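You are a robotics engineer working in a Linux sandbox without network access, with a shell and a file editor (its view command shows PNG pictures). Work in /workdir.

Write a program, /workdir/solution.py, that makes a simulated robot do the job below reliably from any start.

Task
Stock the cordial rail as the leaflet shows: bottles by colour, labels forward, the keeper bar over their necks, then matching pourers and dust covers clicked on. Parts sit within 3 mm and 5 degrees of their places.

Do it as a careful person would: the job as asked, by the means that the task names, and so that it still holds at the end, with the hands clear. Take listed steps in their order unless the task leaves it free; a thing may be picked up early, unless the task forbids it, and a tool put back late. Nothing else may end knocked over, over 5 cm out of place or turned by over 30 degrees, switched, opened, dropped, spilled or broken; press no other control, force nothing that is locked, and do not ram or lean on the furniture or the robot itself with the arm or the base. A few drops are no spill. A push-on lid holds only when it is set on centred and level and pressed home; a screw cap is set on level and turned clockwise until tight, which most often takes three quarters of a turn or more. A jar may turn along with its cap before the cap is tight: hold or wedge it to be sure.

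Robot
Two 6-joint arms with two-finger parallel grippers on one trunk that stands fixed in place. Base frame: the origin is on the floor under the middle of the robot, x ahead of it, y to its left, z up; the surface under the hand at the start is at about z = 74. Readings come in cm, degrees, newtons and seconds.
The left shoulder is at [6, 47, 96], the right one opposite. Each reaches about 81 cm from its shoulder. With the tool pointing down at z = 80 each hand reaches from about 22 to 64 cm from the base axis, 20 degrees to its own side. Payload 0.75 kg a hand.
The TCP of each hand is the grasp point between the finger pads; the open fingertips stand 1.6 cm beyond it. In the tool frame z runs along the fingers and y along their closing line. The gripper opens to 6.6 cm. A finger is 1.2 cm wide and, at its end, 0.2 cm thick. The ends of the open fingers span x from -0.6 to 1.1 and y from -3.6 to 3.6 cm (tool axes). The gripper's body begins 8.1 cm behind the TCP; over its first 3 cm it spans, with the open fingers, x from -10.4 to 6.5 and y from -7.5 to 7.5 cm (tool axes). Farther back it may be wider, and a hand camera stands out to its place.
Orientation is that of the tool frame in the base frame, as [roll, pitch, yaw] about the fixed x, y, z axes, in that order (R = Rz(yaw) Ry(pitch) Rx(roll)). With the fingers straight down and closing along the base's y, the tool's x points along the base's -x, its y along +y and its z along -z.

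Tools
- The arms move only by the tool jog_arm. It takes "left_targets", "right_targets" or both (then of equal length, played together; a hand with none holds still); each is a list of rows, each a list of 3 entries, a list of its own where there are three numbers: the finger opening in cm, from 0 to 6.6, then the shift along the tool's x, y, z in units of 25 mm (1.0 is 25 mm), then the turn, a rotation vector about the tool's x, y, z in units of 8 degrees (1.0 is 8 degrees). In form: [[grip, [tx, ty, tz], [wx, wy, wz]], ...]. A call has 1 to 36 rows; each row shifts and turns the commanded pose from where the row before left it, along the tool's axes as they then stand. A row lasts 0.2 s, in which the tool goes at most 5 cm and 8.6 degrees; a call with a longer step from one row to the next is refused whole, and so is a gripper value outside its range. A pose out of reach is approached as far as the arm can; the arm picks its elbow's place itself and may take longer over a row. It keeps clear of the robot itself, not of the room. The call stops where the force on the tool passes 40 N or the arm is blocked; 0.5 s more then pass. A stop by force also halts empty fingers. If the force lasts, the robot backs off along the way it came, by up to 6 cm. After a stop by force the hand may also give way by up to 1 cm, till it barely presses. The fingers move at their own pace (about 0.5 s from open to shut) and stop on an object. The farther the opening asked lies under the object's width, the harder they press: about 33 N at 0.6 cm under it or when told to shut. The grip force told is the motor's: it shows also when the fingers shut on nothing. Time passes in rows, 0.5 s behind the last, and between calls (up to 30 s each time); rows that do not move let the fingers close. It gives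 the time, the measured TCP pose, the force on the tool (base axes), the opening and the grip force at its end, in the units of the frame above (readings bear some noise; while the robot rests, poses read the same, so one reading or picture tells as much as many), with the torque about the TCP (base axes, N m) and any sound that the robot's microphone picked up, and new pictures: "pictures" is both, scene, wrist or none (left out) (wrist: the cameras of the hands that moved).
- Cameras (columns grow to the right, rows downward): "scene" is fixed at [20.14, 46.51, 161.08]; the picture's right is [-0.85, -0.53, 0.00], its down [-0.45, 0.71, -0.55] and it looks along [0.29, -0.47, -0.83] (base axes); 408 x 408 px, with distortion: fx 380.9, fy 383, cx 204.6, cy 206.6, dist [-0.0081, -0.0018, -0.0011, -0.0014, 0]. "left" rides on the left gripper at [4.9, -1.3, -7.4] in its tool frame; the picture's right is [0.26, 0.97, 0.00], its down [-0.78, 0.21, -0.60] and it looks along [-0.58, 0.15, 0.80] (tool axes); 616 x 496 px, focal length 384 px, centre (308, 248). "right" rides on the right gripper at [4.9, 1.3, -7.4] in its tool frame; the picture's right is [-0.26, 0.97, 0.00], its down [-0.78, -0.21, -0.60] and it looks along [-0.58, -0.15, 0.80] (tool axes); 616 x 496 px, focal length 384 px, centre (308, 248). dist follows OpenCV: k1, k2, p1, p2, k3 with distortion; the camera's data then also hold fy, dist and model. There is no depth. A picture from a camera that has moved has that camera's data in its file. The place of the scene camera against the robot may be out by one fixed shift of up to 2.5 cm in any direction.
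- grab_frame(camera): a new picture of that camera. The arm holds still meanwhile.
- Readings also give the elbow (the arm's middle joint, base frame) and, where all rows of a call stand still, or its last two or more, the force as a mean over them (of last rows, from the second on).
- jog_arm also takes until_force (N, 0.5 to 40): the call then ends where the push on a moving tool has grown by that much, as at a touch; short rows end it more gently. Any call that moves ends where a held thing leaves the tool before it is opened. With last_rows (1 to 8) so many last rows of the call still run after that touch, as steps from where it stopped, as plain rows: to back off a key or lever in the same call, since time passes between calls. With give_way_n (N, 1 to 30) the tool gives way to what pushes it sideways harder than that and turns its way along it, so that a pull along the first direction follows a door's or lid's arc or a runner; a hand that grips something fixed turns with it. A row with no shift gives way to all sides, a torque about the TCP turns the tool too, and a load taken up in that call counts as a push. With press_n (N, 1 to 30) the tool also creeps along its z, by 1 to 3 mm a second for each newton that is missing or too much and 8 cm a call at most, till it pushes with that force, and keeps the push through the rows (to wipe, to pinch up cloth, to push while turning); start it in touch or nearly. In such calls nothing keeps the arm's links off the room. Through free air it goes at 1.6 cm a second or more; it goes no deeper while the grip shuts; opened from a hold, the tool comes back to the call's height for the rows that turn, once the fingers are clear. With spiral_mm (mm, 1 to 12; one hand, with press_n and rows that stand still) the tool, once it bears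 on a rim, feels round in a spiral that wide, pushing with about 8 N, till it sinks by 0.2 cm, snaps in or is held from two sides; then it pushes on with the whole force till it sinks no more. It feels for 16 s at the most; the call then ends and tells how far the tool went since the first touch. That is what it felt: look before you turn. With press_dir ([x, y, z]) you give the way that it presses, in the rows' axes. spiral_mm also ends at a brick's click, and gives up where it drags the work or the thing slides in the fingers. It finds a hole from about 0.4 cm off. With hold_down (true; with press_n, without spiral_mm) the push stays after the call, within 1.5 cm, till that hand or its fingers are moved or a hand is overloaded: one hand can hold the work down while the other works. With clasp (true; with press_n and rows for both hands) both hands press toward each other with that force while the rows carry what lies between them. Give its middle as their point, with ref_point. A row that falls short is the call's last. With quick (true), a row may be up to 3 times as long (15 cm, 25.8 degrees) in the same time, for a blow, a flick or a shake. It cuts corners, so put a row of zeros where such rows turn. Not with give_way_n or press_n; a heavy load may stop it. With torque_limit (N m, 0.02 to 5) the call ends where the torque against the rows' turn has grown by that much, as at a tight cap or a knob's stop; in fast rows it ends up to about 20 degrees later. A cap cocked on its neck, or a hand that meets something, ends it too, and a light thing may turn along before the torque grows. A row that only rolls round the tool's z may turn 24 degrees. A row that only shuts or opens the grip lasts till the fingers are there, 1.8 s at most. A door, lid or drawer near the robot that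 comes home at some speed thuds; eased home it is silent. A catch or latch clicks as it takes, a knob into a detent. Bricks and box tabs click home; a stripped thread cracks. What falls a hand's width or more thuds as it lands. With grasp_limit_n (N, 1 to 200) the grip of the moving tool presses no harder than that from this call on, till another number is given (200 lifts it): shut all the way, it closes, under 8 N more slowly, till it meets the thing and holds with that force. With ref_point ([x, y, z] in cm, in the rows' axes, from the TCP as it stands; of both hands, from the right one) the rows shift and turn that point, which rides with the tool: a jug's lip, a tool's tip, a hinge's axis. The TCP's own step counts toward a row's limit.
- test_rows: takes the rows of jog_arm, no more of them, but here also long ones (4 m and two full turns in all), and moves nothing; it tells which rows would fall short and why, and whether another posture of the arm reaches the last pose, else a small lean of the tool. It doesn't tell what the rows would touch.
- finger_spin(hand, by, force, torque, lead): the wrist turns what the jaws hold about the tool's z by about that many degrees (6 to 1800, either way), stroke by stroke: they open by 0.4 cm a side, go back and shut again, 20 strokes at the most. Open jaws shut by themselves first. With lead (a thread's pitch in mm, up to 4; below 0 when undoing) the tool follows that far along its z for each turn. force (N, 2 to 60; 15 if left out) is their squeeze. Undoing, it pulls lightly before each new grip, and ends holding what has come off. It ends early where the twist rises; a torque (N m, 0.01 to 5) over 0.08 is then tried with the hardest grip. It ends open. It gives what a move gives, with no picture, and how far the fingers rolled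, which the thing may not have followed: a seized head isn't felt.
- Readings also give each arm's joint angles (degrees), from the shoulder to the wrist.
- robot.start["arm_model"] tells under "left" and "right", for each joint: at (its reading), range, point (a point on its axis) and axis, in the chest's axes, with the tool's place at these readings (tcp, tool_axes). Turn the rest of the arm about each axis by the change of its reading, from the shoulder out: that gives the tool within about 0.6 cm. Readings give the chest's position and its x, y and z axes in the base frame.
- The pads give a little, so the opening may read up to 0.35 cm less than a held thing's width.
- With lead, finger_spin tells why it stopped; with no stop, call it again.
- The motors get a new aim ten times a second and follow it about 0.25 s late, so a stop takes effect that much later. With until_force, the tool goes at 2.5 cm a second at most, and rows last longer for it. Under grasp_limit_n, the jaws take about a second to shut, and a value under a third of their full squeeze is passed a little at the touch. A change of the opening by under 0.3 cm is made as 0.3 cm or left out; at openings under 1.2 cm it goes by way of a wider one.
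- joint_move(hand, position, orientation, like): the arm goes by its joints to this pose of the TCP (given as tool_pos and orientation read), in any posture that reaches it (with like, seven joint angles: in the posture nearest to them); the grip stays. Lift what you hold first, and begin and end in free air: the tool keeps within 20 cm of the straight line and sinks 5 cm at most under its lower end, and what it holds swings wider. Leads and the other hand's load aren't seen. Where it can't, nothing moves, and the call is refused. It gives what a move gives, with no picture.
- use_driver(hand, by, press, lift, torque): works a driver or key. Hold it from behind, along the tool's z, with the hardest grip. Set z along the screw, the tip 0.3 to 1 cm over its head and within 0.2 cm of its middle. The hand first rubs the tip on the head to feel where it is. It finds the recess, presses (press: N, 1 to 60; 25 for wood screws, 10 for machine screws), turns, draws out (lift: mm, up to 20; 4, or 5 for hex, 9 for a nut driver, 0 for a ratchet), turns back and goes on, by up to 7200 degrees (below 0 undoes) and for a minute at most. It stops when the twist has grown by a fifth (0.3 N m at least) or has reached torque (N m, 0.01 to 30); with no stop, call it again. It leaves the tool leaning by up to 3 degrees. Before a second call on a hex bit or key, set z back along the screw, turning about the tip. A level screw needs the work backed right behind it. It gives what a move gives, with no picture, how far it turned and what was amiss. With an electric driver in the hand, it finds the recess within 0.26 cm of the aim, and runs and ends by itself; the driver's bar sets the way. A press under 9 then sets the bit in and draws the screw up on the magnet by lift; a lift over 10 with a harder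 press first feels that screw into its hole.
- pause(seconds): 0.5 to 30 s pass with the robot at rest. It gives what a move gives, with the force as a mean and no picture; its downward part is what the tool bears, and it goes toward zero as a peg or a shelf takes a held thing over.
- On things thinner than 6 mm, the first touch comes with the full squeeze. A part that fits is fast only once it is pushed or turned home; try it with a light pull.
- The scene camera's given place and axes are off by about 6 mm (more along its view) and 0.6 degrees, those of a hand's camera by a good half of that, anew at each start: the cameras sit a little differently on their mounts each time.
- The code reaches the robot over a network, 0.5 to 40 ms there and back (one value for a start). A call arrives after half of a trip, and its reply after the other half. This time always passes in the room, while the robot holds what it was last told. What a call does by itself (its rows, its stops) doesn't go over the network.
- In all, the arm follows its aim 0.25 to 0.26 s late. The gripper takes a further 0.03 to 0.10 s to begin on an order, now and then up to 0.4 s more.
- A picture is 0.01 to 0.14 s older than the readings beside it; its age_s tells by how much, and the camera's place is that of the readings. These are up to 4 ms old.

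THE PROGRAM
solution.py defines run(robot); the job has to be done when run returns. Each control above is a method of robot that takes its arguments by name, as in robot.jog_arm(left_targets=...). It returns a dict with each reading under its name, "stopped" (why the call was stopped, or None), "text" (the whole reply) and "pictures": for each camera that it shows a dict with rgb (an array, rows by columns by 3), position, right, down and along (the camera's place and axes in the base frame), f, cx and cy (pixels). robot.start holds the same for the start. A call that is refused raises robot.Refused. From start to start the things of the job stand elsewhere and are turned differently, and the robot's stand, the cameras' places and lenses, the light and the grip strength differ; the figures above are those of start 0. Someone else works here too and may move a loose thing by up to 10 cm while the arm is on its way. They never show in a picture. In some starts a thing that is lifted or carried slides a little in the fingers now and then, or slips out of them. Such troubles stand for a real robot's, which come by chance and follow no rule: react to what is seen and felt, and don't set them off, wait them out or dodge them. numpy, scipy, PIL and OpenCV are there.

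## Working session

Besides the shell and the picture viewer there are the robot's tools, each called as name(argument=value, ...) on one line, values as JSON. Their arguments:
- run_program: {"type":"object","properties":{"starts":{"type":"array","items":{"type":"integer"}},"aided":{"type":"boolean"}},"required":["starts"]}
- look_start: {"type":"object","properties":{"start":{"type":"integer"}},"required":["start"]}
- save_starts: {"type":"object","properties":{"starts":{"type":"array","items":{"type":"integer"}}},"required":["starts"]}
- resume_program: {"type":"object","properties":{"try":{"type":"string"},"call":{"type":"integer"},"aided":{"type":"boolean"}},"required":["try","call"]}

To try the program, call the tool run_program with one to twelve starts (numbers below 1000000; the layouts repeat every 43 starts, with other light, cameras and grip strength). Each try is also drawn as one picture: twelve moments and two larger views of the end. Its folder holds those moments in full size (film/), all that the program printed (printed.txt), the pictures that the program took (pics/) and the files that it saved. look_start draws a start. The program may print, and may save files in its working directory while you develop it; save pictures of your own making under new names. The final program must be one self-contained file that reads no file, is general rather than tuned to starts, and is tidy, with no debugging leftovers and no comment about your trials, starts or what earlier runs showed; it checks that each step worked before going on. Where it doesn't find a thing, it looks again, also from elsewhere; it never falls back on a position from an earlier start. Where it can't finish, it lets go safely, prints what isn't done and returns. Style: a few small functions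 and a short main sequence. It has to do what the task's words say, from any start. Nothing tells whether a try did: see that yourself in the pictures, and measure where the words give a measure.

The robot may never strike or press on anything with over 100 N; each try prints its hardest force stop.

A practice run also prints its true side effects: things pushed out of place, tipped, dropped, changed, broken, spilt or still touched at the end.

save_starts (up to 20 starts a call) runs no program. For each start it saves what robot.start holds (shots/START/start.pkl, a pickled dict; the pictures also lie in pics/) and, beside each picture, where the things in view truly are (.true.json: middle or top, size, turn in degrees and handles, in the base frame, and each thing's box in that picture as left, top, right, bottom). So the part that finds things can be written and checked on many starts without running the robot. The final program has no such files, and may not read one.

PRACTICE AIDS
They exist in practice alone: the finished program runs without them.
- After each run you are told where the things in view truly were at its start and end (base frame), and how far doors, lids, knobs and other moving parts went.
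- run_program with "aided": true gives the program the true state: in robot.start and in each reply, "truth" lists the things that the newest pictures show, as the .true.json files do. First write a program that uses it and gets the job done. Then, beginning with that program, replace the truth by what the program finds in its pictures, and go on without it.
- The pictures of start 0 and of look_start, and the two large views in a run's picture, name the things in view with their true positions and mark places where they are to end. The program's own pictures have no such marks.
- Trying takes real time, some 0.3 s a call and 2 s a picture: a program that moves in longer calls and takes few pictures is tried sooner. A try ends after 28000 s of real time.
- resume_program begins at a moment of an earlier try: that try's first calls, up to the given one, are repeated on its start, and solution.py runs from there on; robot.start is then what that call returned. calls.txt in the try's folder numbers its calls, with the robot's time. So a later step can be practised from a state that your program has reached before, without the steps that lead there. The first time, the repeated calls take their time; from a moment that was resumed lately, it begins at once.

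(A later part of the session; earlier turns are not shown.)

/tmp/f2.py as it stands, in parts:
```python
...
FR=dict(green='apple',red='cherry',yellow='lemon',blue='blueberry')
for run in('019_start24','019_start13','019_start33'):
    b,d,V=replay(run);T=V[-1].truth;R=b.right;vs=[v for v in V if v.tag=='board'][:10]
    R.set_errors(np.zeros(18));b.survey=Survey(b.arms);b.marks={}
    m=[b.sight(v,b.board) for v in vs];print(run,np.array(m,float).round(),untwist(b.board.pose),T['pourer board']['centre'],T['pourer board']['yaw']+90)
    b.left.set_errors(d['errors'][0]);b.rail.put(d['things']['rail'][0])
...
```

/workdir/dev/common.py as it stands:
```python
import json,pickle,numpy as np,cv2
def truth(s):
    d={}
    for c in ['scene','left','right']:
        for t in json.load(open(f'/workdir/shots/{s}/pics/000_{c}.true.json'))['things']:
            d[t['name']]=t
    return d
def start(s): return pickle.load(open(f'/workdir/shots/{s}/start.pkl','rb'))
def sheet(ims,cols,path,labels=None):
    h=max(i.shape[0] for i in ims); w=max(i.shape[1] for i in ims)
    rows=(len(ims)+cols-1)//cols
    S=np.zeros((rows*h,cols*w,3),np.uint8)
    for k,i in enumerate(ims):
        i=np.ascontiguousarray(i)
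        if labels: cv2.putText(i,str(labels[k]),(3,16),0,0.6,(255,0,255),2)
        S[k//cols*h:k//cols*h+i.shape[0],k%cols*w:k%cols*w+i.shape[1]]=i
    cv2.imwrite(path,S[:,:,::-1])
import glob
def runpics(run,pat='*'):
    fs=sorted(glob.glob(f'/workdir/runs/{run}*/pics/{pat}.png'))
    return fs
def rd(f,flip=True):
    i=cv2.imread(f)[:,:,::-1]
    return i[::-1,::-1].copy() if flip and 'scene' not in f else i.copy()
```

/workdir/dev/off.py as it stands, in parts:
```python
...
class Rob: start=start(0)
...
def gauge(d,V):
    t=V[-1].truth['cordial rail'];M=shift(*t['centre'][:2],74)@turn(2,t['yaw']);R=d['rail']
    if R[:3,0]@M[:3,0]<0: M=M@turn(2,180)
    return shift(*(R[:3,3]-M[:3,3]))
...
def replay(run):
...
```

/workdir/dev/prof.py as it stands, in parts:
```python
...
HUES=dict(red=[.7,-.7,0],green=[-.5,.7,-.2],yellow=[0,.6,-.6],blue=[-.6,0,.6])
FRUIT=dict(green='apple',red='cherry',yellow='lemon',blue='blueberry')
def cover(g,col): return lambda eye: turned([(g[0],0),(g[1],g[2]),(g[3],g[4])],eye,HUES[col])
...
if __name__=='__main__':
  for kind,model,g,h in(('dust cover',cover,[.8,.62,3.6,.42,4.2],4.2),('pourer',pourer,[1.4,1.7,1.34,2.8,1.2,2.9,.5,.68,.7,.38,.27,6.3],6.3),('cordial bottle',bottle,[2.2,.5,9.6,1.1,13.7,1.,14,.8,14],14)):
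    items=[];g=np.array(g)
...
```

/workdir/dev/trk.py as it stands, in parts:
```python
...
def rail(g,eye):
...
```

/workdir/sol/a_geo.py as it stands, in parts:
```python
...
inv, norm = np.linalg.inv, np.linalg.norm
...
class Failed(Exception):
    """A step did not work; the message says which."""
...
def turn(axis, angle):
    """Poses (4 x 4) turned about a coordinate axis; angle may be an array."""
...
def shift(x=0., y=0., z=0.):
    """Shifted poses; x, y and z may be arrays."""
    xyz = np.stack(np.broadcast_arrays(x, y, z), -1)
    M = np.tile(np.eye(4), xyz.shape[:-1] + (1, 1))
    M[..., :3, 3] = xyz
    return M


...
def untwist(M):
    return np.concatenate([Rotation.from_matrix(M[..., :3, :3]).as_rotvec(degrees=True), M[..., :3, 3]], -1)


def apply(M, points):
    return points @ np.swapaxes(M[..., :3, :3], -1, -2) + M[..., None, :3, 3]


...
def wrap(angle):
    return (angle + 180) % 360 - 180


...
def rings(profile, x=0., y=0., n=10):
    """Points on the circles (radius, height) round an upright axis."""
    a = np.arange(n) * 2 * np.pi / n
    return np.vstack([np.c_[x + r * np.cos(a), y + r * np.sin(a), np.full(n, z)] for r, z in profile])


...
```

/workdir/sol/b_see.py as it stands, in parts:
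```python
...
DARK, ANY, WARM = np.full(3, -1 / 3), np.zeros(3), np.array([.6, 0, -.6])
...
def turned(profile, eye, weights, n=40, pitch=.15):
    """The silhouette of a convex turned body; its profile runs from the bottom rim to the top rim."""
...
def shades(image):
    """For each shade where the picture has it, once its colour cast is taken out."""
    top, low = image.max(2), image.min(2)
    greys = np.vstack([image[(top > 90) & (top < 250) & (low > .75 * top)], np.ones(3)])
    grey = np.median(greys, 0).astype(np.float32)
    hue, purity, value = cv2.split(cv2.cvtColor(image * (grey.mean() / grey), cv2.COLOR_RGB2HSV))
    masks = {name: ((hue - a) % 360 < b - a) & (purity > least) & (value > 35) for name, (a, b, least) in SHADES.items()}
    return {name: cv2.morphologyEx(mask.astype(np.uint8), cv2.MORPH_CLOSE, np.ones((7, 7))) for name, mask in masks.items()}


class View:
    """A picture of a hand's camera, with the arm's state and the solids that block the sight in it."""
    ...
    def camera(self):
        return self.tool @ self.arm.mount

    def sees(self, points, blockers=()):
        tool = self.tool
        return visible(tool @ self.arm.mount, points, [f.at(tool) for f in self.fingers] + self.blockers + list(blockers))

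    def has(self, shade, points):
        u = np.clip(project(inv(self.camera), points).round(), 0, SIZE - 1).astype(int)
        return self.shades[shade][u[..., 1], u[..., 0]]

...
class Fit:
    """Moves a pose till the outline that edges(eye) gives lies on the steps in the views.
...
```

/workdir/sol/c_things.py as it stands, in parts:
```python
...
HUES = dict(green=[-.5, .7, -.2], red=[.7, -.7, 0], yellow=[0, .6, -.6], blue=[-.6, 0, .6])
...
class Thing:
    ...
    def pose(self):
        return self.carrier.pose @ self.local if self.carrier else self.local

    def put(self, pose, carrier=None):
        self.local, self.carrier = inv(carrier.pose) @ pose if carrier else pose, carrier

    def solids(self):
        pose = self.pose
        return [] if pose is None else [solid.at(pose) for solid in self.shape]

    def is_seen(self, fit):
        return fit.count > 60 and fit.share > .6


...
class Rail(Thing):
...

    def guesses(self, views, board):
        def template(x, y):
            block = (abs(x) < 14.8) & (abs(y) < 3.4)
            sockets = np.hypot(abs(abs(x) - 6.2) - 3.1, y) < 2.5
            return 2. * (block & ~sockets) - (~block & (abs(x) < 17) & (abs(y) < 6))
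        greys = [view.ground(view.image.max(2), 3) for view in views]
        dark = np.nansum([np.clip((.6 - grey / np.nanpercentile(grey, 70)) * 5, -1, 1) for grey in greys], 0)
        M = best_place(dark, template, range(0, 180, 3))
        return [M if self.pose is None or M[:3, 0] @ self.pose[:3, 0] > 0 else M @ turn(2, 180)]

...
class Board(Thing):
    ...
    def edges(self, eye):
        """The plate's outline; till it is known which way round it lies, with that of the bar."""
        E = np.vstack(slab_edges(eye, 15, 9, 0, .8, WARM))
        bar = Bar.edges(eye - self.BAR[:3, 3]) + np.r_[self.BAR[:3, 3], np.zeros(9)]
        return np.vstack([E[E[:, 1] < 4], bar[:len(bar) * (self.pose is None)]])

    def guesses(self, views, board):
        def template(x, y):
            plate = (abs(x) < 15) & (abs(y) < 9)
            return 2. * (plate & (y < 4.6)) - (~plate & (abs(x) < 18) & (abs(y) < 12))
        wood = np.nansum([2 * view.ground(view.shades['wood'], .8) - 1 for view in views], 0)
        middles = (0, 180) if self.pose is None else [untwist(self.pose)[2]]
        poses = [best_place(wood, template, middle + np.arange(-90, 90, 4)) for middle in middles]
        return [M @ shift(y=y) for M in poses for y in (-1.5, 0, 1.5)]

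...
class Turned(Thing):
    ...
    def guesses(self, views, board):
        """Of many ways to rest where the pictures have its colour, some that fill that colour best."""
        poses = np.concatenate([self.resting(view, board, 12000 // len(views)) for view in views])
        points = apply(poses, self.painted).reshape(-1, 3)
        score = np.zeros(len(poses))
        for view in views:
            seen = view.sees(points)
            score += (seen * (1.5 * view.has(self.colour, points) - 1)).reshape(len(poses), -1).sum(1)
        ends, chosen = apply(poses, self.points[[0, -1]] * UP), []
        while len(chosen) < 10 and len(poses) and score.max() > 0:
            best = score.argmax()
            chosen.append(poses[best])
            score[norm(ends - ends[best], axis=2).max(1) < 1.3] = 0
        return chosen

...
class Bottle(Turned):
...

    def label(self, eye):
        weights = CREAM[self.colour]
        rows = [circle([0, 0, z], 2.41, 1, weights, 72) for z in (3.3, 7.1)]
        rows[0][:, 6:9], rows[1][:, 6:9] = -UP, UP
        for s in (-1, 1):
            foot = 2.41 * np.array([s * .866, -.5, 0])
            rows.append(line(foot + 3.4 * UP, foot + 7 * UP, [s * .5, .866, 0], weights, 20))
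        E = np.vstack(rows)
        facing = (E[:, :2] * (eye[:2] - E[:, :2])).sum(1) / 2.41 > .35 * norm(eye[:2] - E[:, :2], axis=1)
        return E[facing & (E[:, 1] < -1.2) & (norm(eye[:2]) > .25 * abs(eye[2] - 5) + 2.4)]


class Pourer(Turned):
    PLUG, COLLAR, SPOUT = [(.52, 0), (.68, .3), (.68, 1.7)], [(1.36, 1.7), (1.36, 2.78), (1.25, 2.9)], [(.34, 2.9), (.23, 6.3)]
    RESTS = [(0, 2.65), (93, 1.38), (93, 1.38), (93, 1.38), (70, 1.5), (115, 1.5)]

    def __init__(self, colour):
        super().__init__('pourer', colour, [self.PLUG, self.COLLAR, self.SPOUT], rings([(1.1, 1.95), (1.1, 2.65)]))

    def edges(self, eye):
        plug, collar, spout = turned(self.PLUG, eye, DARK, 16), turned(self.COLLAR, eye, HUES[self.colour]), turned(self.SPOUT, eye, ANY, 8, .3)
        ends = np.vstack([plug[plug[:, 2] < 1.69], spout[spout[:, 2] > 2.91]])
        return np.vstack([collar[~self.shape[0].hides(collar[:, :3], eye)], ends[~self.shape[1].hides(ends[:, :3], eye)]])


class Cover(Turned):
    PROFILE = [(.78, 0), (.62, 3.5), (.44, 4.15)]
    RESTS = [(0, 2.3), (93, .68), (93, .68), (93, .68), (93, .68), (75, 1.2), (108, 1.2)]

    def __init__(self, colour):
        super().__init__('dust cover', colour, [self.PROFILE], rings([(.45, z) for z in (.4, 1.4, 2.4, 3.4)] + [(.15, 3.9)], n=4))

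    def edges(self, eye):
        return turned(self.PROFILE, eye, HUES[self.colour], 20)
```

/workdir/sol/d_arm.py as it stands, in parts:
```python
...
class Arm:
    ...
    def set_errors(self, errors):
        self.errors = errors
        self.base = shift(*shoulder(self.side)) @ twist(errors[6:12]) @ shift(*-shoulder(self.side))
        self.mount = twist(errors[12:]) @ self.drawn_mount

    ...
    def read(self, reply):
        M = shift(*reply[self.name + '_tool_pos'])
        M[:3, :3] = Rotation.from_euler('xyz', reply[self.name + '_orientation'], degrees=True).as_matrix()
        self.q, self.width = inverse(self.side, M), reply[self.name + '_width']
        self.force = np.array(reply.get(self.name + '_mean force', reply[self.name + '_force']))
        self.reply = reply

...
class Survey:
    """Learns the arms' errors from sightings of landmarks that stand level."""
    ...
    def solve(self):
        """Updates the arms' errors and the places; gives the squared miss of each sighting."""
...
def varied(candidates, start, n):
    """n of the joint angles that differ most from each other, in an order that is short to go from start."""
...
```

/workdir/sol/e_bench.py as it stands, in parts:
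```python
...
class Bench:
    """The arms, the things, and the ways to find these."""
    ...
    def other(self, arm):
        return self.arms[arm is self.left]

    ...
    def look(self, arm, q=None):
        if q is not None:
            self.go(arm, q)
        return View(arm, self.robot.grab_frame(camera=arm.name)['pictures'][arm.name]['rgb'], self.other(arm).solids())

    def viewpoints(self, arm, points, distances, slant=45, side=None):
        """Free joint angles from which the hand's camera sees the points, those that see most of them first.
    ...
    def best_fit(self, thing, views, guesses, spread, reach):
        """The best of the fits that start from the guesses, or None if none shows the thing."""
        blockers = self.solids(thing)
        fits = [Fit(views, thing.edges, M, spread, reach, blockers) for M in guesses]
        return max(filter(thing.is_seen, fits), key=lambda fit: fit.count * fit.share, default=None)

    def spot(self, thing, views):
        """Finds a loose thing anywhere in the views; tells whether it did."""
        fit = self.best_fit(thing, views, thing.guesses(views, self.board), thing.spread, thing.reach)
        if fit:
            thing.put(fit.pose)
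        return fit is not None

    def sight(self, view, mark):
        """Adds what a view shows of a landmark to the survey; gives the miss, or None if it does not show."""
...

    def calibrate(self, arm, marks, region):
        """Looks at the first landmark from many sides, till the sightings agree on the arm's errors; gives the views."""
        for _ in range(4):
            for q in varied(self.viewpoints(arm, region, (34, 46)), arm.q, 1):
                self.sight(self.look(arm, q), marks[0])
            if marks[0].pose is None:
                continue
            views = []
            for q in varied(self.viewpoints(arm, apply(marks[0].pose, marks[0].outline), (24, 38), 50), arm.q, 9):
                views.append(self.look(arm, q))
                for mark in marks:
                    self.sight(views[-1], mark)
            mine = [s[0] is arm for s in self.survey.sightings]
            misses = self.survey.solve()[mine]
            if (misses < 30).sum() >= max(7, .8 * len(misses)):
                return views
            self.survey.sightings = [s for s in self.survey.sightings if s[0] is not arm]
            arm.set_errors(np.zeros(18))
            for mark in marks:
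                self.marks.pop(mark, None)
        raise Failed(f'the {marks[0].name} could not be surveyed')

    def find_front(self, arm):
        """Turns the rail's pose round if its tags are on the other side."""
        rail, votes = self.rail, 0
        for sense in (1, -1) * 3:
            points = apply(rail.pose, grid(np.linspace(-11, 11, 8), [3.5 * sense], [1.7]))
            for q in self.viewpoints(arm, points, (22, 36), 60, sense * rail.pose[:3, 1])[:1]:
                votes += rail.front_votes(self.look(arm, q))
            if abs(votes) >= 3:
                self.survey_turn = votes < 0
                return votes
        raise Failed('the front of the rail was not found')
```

View /workdir/tmp/a.png

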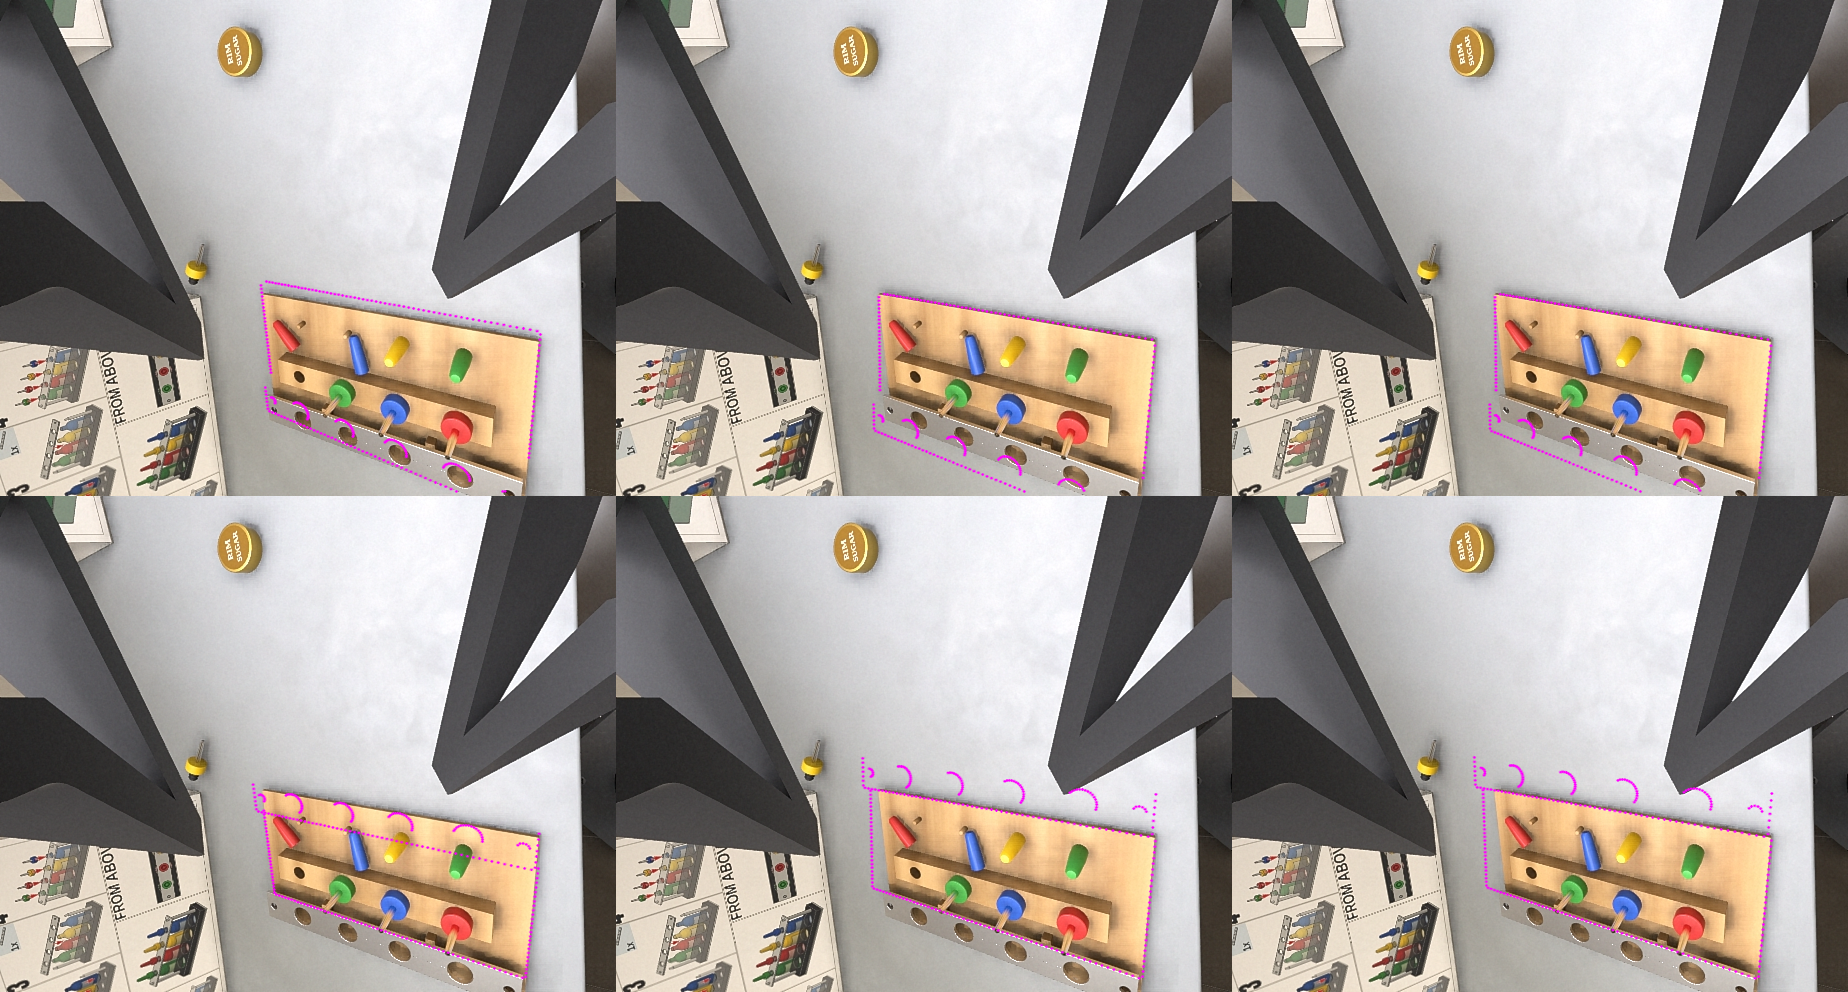

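```bash
cd /workdir/sol; python3 - <<'E'
s=open('c_things.py').read()
s=s.replace("+ np.r_[self.BAR[:3, 3], np.zeros(9)]","+ np.r_[self.BAR[:3, 3], np.zeros(6), -WARM]")
s=s.replace("for y in (-1.5, 0, 1.5)]","for y in (-1.4, -.7, 0, .7, 1.4)]")
s=s.replace("return fit.count > 60 and fit.share > .6","return fit.count > 50 and fit.share > .72")
open('c_things.py','w').write(s)
s=open('e_bench.py').read()
a=s.index('    def calibrate(');b=s.index('    def find_front')
s=s[:a]+'''    def calibrate(self, arm, mark, region):
        """Looks at a landmark from many sides, till the sightings agree on the arm's errors; gives the views."""
        for _ in range(6):
            self.sight(self.look(arm, self.viewpoints(arm, region, (34, 46), 25)[0]), mark)
            if mark.pose is None:
                continue
            views = []
            for q in varied(self.viewpoints(arm, apply(mark.pose, mark.outline), (24, 38), 50), arm.q, 9):
                views.append(self.look(arm, q))
                self.sight(views[-1], mark)
            misses = self.survey.solve()[[s[0] is arm for s in self.survey.sightings]]
            if (misses < 40).sum() >= 7 and np.median(misses) < 15:
                return views
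            self.survey.sightings = [s for s in self.survey.sightings if s[0] is not arm]
            arm.set_errors(np.zeros(18))
            mark.put(None)
            del self.marks[mark]
        raise Failed(f'the {mark.name} was not found')

'''+s[b:]
open('e_bench.py','w').write(s)
E
cd ../dev; cat > /tmp/f4.py <<'E'
exec(open('off.py').read())
# first-sighting test on all start pictures of the right hand and on logged board views
n=0;bad=[]
for s in range(46):
    st=start(s);Rob.start=st;b=Bench(Rob);v=View(b.right,st['pictures']['right']['rgb']);t=truth(s)['pourer board']
    f=b.best_fit(b.board,[v],b.board.guesses([v],b.board),[3,3,3,1.5,1.5,1.5],22)
    print(s,None if not f else (round(f.share,2),f.count,round(wrap(untwist(f.pose)[2]-t['yaw']-90))),end='; ')
print()
for run in('019_start24','019_start33'):
    b,d,V=replay(run);b.right.set_errors(np.zeros(18));t=V[-1].truth['pourer board']
    for v in [v for v in V if v.tag=='board'][:20]:
        f=b.best_fit(b.board,[v],b.board.guesses([v],b.board),[3,3,3,1.5,1.5,1.5],22)
        print(round(np.degrees(np.arccos(-v.camera[2,2]))),None if not f else (round(f.share,2),f.count,round(wrap(untwist(f.pose)[2]-t['yaw']-90))),end='; ')
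    print()
E
time python3 /tmp/f4.py; sed -i 's/^for run in(.*/for run in("019_start24","019_start13","019_start33"):/; s/m=\[b.sight(v,b.board) for v in vs\]/vs=vs[::-1];m=[b.sight(v,b.board) for v in vs]/' /tmp/f2.py; python3 /tmp/f2.py
```

```text
0 (0.91, 254, -3); 1 (0.84, 265, 5); 2 (0.86, 271, 0); 3 (0.91, 156, 1); 4 (0.84, 218, 4); 5 (0.85, 211, -1); 6 (0.89, 280, -4); 7 None; 8 (0.82, 212, 3); 9 (0.82, 208, 2); 10 (0.87, 275, -1); 11 (0.83, 214, 3); 12 (0.89, 205, 3); 13 (0.86, 272, 2); 14 (0.75, 147, 2); 15 (0.91, 287, -1); 16 (0.89, 214, -1); 17 (0.93, 287, 1); 18 (0.9, 285, -2); 19 (0.81, 205, 0); 20 (0.86, 221, -2); 019_start24 [nan nan nan nan  0.  0.  0.  1.  1.  3.] [  0.     0.    -5.35  42.97 -12.22  74.  ] [43.4, -13.2, 75.4] -6.0
True [-0.26 -0.    0.1   0.01  6.45  1.94]
green pourer 0 [(767, 0.91), (329, 0.46), (319, 0.45)] [ 0.01 -0.04 -0.08] 0.0 2.6 1.3
red pourer 0 [(795, 0.94), (361, 0.49), (379, 0.46)] [-0.07 -0.11 -0.05] 0.0 1.7 1.4
yellow pourer 93 [(171, 0.92), (144, 0.74), (125, 0.7)] [ 0.3   0.02 -0.26] 91.0 1.9 1.1
blue pourer 0 [(803, 0.95), (381, 0.53), (330, 0.47)] [-0.09 -0.02 -0.08] 0.0 2.0 1.5
green dust cover 0 [(735, 1.0), (48, 0.29), (40, 0.26)] [-0.02 -0.08 -0.05] 0.0 2.7 1.0
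red dust cover 94 [(498, 0.97), (493, 0.96), (339, 0.66)] [ 0.01  0.05 -0.02] 93.0 2.3 1.3
yellow dust cover 0 [(724, 0.98), (57, 0.78), (57, 0.59)] [-0.03 -0.    0.03] 0.0 2.2 0.9
blue dust cover 94 [(755, 0.98), (555, 0.76), (548, 0.73)] [0.01 0.01 0.02] 93.0 3.2 1.3
green bottle 0 [(729, 0.76), (221, 0.23), (207, 0.24)] [0.09 0.04 0.14] 0.0 1.9 1.1
red bottle 0 [(673, 0.74), (343, 0.39), (291, 0.31)] [ 0.04 -0.02  0.1 ] 0.0 1.9 0.9
yellow bottle 0 [(840, 0.82), (198, 0.27), (151, 0.2)] [ 0.06 -0.02  0.16] 0.0 1.9 0.4
blue bottle 0 [(508, 0.7), (200, 0.32), (197, 0.28)] [ 0.07 -0.08  0.11] 0.0 1.9 1.0
019_start13 [nan nan  0.  0.  1.  3.  1.  7.  3.  2.] [  0.     0.    -2.19  45.68 -19.94  74.  ] [46.3, -20.8, 75.4] -3.0
True [-0.03  0.12  0.13  0.    6.5   1.89]
green pourer 0 [(753, 0.9), (304, 0.44), (267, 0.38)] [ 0.01 -0.12 -0.02] 0.0 2.4 1.5
red pourer 66 [(265, 0.31), (254, 0.31), (247, 0.31)] [30.6  -7.29  0.22] 91.0 1.6 1.7
yellow pourer 0 [(766, 0.91), (408, 0.44), (438, 0.39)] [ 0.1  -0.13  0.02] 0.0 1.9 1.6
blue pourer 0 [(757, 0.9), (324, 0.46), (275, 0.41)] [ 0.01 -0.09 -0.06] 0.0 2.3 1.5
green dust cover 94 [(651, 0.95), (647, 0.94), (532, 0.77)] [-0.03  0.02 -0.06] 98.0 1.9 1.1
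red dust cover 94 [(297, 0.94), (247, 0.72), (211, 0.75)] [ 0.01 -0.15  0.04] 96.0 1.7 1.1
yellow dust cover 94 [(730, 0.94), (724, 0.93), (626, 0.8)] [-0.02 -0.03 -0.01] 94.0 1.9 1.0
blue dust cover 0 [(756, 0.98), (118, 0.56), (85, 0.52)] [-0.01 -0.13 -0.01] 0.0 2.3 1.3
green bottle 0 [(799, 0.82), (317, 0.33), (326, 0.31)] [0.26 0.22 0.01] 0.0 1.9 1.0
red bottle 0 [(1042, 0.93), (908, 0.83), (297, 0.3)] [0.24 0.12 0.03] 0.0 1.9 1.1
yellow bottle 0 [(869, 0.85), (770, 0.89), (742, 0.74)] [0.25 0.12 0.04] 0.0 1.6 0.9
blue bottle 0 [(719, 0.82), (662, 0.78), (269, 0.32)] [0.15 0.11 0.05] 0.0 1.6 0.9
019_start33 [nan  0.  0.  1.  2.  4.  3.  3.  2. 26.] [  0.     0.    -1.43  40.79 -23.19  74.  ] [40.5, -22.0, 75.4] 0.0
True [-0.39 -0.03  0.06 -0.02  6.43  1.99]
green pourer 0 [(725, 0.86), (179, 0.3), (175, 0.3)] [-0.02 -0.09  0.07] 1.0 1.7 1.3
red pourer 0 [(687, 0.81), (402, 0.36), (354, 0.33)] [-0.01 -0.1   0.12] 1.0 1.6 1.7
yellow pourer 63 [(254, 0.53), (240, 0.49), (238, 0.48)] [ 1.66  0.13 -0.11] 74.0 1.4 1.6
blue pourer 0 [(760, 0.9), (248, 0.37), (221, 0.34)] [-0.02 -0.1   0.06] 1.0 2.0 1.6
green dust cover 0 [(554, 0.9), (87, 0.49), (7, 0.29)] [ 0.03 -0.1   0.08] 1.0 1.3 0.9
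red dust cover 94 [(695, 0.9), (642, 0.82), (578, 0.75)] [-0.03 -0.1   0.14] 89.0 1.4 1.2
yellow dust cover 94 [(716, 0.92), (621, 0.8), (530, 0.68)] [ 0.02 -0.05  0.18] 94.0 1.2 1.2
blue dust cover 0 [(737, 0.96), (109, 0.62), (82, 0.58)] [-0.01 -0.1   0.07] 1.0 1.8 0.9
green bottle 0 [(700, 0.77), (249, 0.3), (213, 0.25)] [0.1  0.03 0.1 ] 0.0 1.7 0.9
red bottle 0 [(672, 0.73), (678, 0.65), (209, 0.2)] [0.09 0.06 0.17] 0.0 1.6 1.1
yellow bottle 0 [(781, 0.77), (668, 0.79), (262, 0.3)] [0.1  0.06 0.15] 0.0 1.7 0.6
blue bottle 0 [(478, 0.77), (231, 0.33), (207, 0.32)] [0.08 0.03 0.13] 0.0 1.5 0.7Traceback (most recent call last):
  File "/tmp/f4.py", line 5, in <module>
    st=start(s);Rob.start=st;b=Bench(Rob);v=View(b.right,st['pictures']['right']['rgb']);t=truth(s)['pourer board']
                                                                                           ~~~~~~~~^^^^^^^^^^^^^^^^
KeyError: 'pourer board'

real	0m12.616s
user	0m12.108s
sys	0m0.135s
```

```bash
cd /workdir/sol; python3 - <<'E'
s=open('b_see.py').read()
s=s.replace('''    return {name: cv2.morph''','''    masks['dark'] = (value < .45 * grey.mean()) & (purity < .4)
    return {name: cv2.morph''')
open('b_see.py','w').write(s)
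s=open('c_things.py').read()
a=s.index("        points = apply(poses, self.painted)");b=s.index("        ends, chosen =")
s=s[:a]+'''        score = np.zeros(len(poses))
        for shade, points in self.paint():
            points = apply(poses, points)
            for view in views:
                seen = view.sees(points.reshape(-1, 3)).reshape(points.shape[:2])
                score += (seen * (1.5 * view.has(shade, points) - 1)).sum(1)
'''+s[b:]
s=s.replace('''    def guesses(self, views, board):
        """Of many''','''    def paint(self):
        """The shades that show on it, each with points inside of it."""
        return [(self.colour, self.painted)]

    def guesses(self, views, board):
        """Of many''')
s=s.replace("RESTS = [(0, 2.65), (93, 1.38), (93, 1.38), (93, 1.38), (70, 1.5), (115, 1.5)]","RESTS = [(0, 2.65), (64, 1.47), (80, 1.45), (92, 1.37), (92, 1.37), (108, 1.45), (120, 1.6)]")
s=s.replace('''rings([(1.1, 1.95), (1.1, 2.65)]))
''','''rings([(1.1, 1.95), (1.1, 2.65)], n=7))

    def paint(self):
        return [(self.colour, self.painted), ('dark', rings([(.3, .3), (.4, .8)], n=3), )]
''').replace("n=3), )]","n=3))]")
s=s.replace("RESTS = [(0, 2.3), (93, .68), (93, .68), (93, .68), (93, .68), (75, 1.2), (108, 1.2)]","RESTS = [(0, 2.3), (93, .68), (93, .68), (93, .68), (93, .68), (80, 1.1), (105, 1.1)]")
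open('c_things.py','w').write(s)
s=open('e_bench.py').read()
s=s.replace('''        fit = self.best_fit(thing, views, thing.guesses(views, self.board), thing.spread, thing.reach)
        if fit:
            thing.put(fit.pose)
''','''        fit = self.best_fit(thing, views, thing.guesses(views, self.board), thing.spread, thing.reach)
        if fit:
            thing.put((self.best_fit(thing, views, thing.lookalikes(fit.pose), thing.spread, 7) or fit).pose)
''')
open('e_bench.py','w').write(s)
s=open('c_things.py').read()
s=s.replace('''        return fit.count > 50 and fit.share > .72
''','''        return fit.count > 50 and fit.share > .72

    def lookalikes(self, pose):
        """Poses that are easily taken for each other."""
        return [pose]
''')
s=s.replace('''    def label(self, eye):''','''    def lookalikes(self, pose):
        return pose @ turn(2, np.arange(0, 360, 15))

    def label(self, eye):''')
s=s.replace('''        return turned(self.PROFILE, eye, HUES[self.colour], 20)
''','''        return turned(self.PROFILE, eye, HUES[self.colour], 20)

    def lookalikes(self, pose):
        return [pose, pose @ shift(z=4.15) @ turn(1, 180)]
''')
open('c_things.py','w').write(s)
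E
cd ../dev; cat > /tmp/f2.py <<'E'
exec(open('off.py').read())
import time
FR=dict(green='apple',red='cherry',yellow='lemon',blue='blueberry')
for run in sys.argv[1:]:
    b,d,V=replay(run);T=V[-1].truth;R=b.right;vs=[v for v in V if v.tag=='board'][:10]
    R.set_errors(np.zeros(18));b.survey=Survey(b.arms);b.marks={}
    m=[b.sight(v,b.board) for v in vs[::-1]+vs[::-1][:4]];print(run,np.array(m,float).round())
    b.left.set_errors(d['errors'][0]);b.rail.put(d['things']['rail'][0])
    G=b.board.pose@inv(shift(*T['pourer board']['centre'][:2],74)@turn(2,T['pourer board']['yaw']+90))
    b.spot(b.bar,vs)
    for th in b.pourers+b.covers+b.bottles:
        bot=isinstance(th,Bottle);us=[v for v in V if v.tag in('bottles','labels')] if bot else vs
        if bot: t=T['cordial rail'];M=shift(*t['centre'][:2],74)@turn(2,t['yaw']);M=M if M[:3,0]@b.rail.pose[:3,0]>0 else M@turn(2,180);G=b.rail.pose@inv(M)
        t0=time.time();ok=b.spot(th,us);t=T[FR[th.colour]+' cordial bottle' if bot else th.name]
        if not ok: print(th.name,'NOT FOUND');continue
        f=Fit(us,th.edges,th.pose,th.spread,3,b.solids(th));e=(th.pose@[0,0,t['size'][2]/2,1]-G@np.r_[t['centre'],1])[:3];tilt=np.degrees(np.arccos(th.pose[2,2]))
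        if bot or norm(e)>.2 or abs(tilt-t['tilt'])>3 or f.share<.8: print(th.name,t['tilt'],f.count,round(f.share,2),e,tilt.round(),round(time.time()-t0,1),(round(wrap(untwist(inv(G)@th.pose)[2]-t['yaw']),1),round(inv(f.information+np.eye(6)*1e-6)[2,2]**.5,2)) if bot else '')
E
python3 /tmp/f2.py 019_start24 019_start13 019_start33
```

```text
019_start24 [nan nan nan nan  0.  0.  0.  1.  1.  3.  4.  1. nan  5.]
yellow pourer 93 112 0.67 [ 0.48 -0.04 -0.46] 118.0 2.8 
blue pourer NOT FOUND
green bottle 0 914 0.9 [0.08 0.05 0.14] 0.0 5.5 (np.float64(0.1), np.float64(0.15))
red bottle 0 825 0.85 [ 0.06 -0.    0.1 ] 0.0 4.7 (np.float64(-0.6), np.float64(0.17))
yellow bottle 0 974 0.93 [ 0.06 -0.01  0.15] 0.0 4.7 (np.float64(0.3), np.float64(0.18))
blue bottle 0 585 0.75 [ 0.1  -0.03  0.1 ] 0.0 5.0 (np.float64(0.0), np.float64(0.17))
019_start13 [nan nan  0.  0.  1.  3.  1.  7.  3.  2.  1. 12.  2.  4.]
yellow pourer NOT FOUND
green bottle 0 924 0.9 [0.27 0.22 0.  ] 0.0 5.9 (np.float64(-0.7), np.float64(0.2))
red bottle 0 1047 0.93 [0.24 0.12 0.04] 0.0 5.6 (np.float64(-1.0), np.float64(0.23))
yellow bottle 0 1067 0.96 [0.24 0.12 0.04] 0.0 5.1 (np.float64(-0.9), np.float64(0.25))
blue bottle 0 892 0.88 [0.15 0.12 0.05] 0.0 5.3 (np.float64(-1.1), np.float64(0.2))
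019_start33 [nan  0.  0.  1.  2.  4.  3.  3.  2. 26. 53.  1.  5.  0.]
yellow pourer 63 374 0.85 [-0.02 -0.   -0.12] 67.0 2.6 
red dust cover 94 696 0.91 [-0.08 -0.08  0.15] 89.0 3.6 
green bottle 0 779 0.84 [0.1  0.03 0.1 ] 0.0 5.8 (np.float64(-0.1), np.float64(0.15))
red bottle 0 832 0.8 [0.09 0.07 0.15] 0.0 5.9 (np.float64(-0.5), np.float64(0.23))
yellow bottle 0 898 0.85 [0.09 0.06 0.15] 0.0 5.8 (np.float64(-0.1), np.float64(0.19))
blue bottle 0 582 0.79 [0.07 0.03 0.15] 0.0 5.5 (np.float64(-2.0), np.float64(0.25))
```

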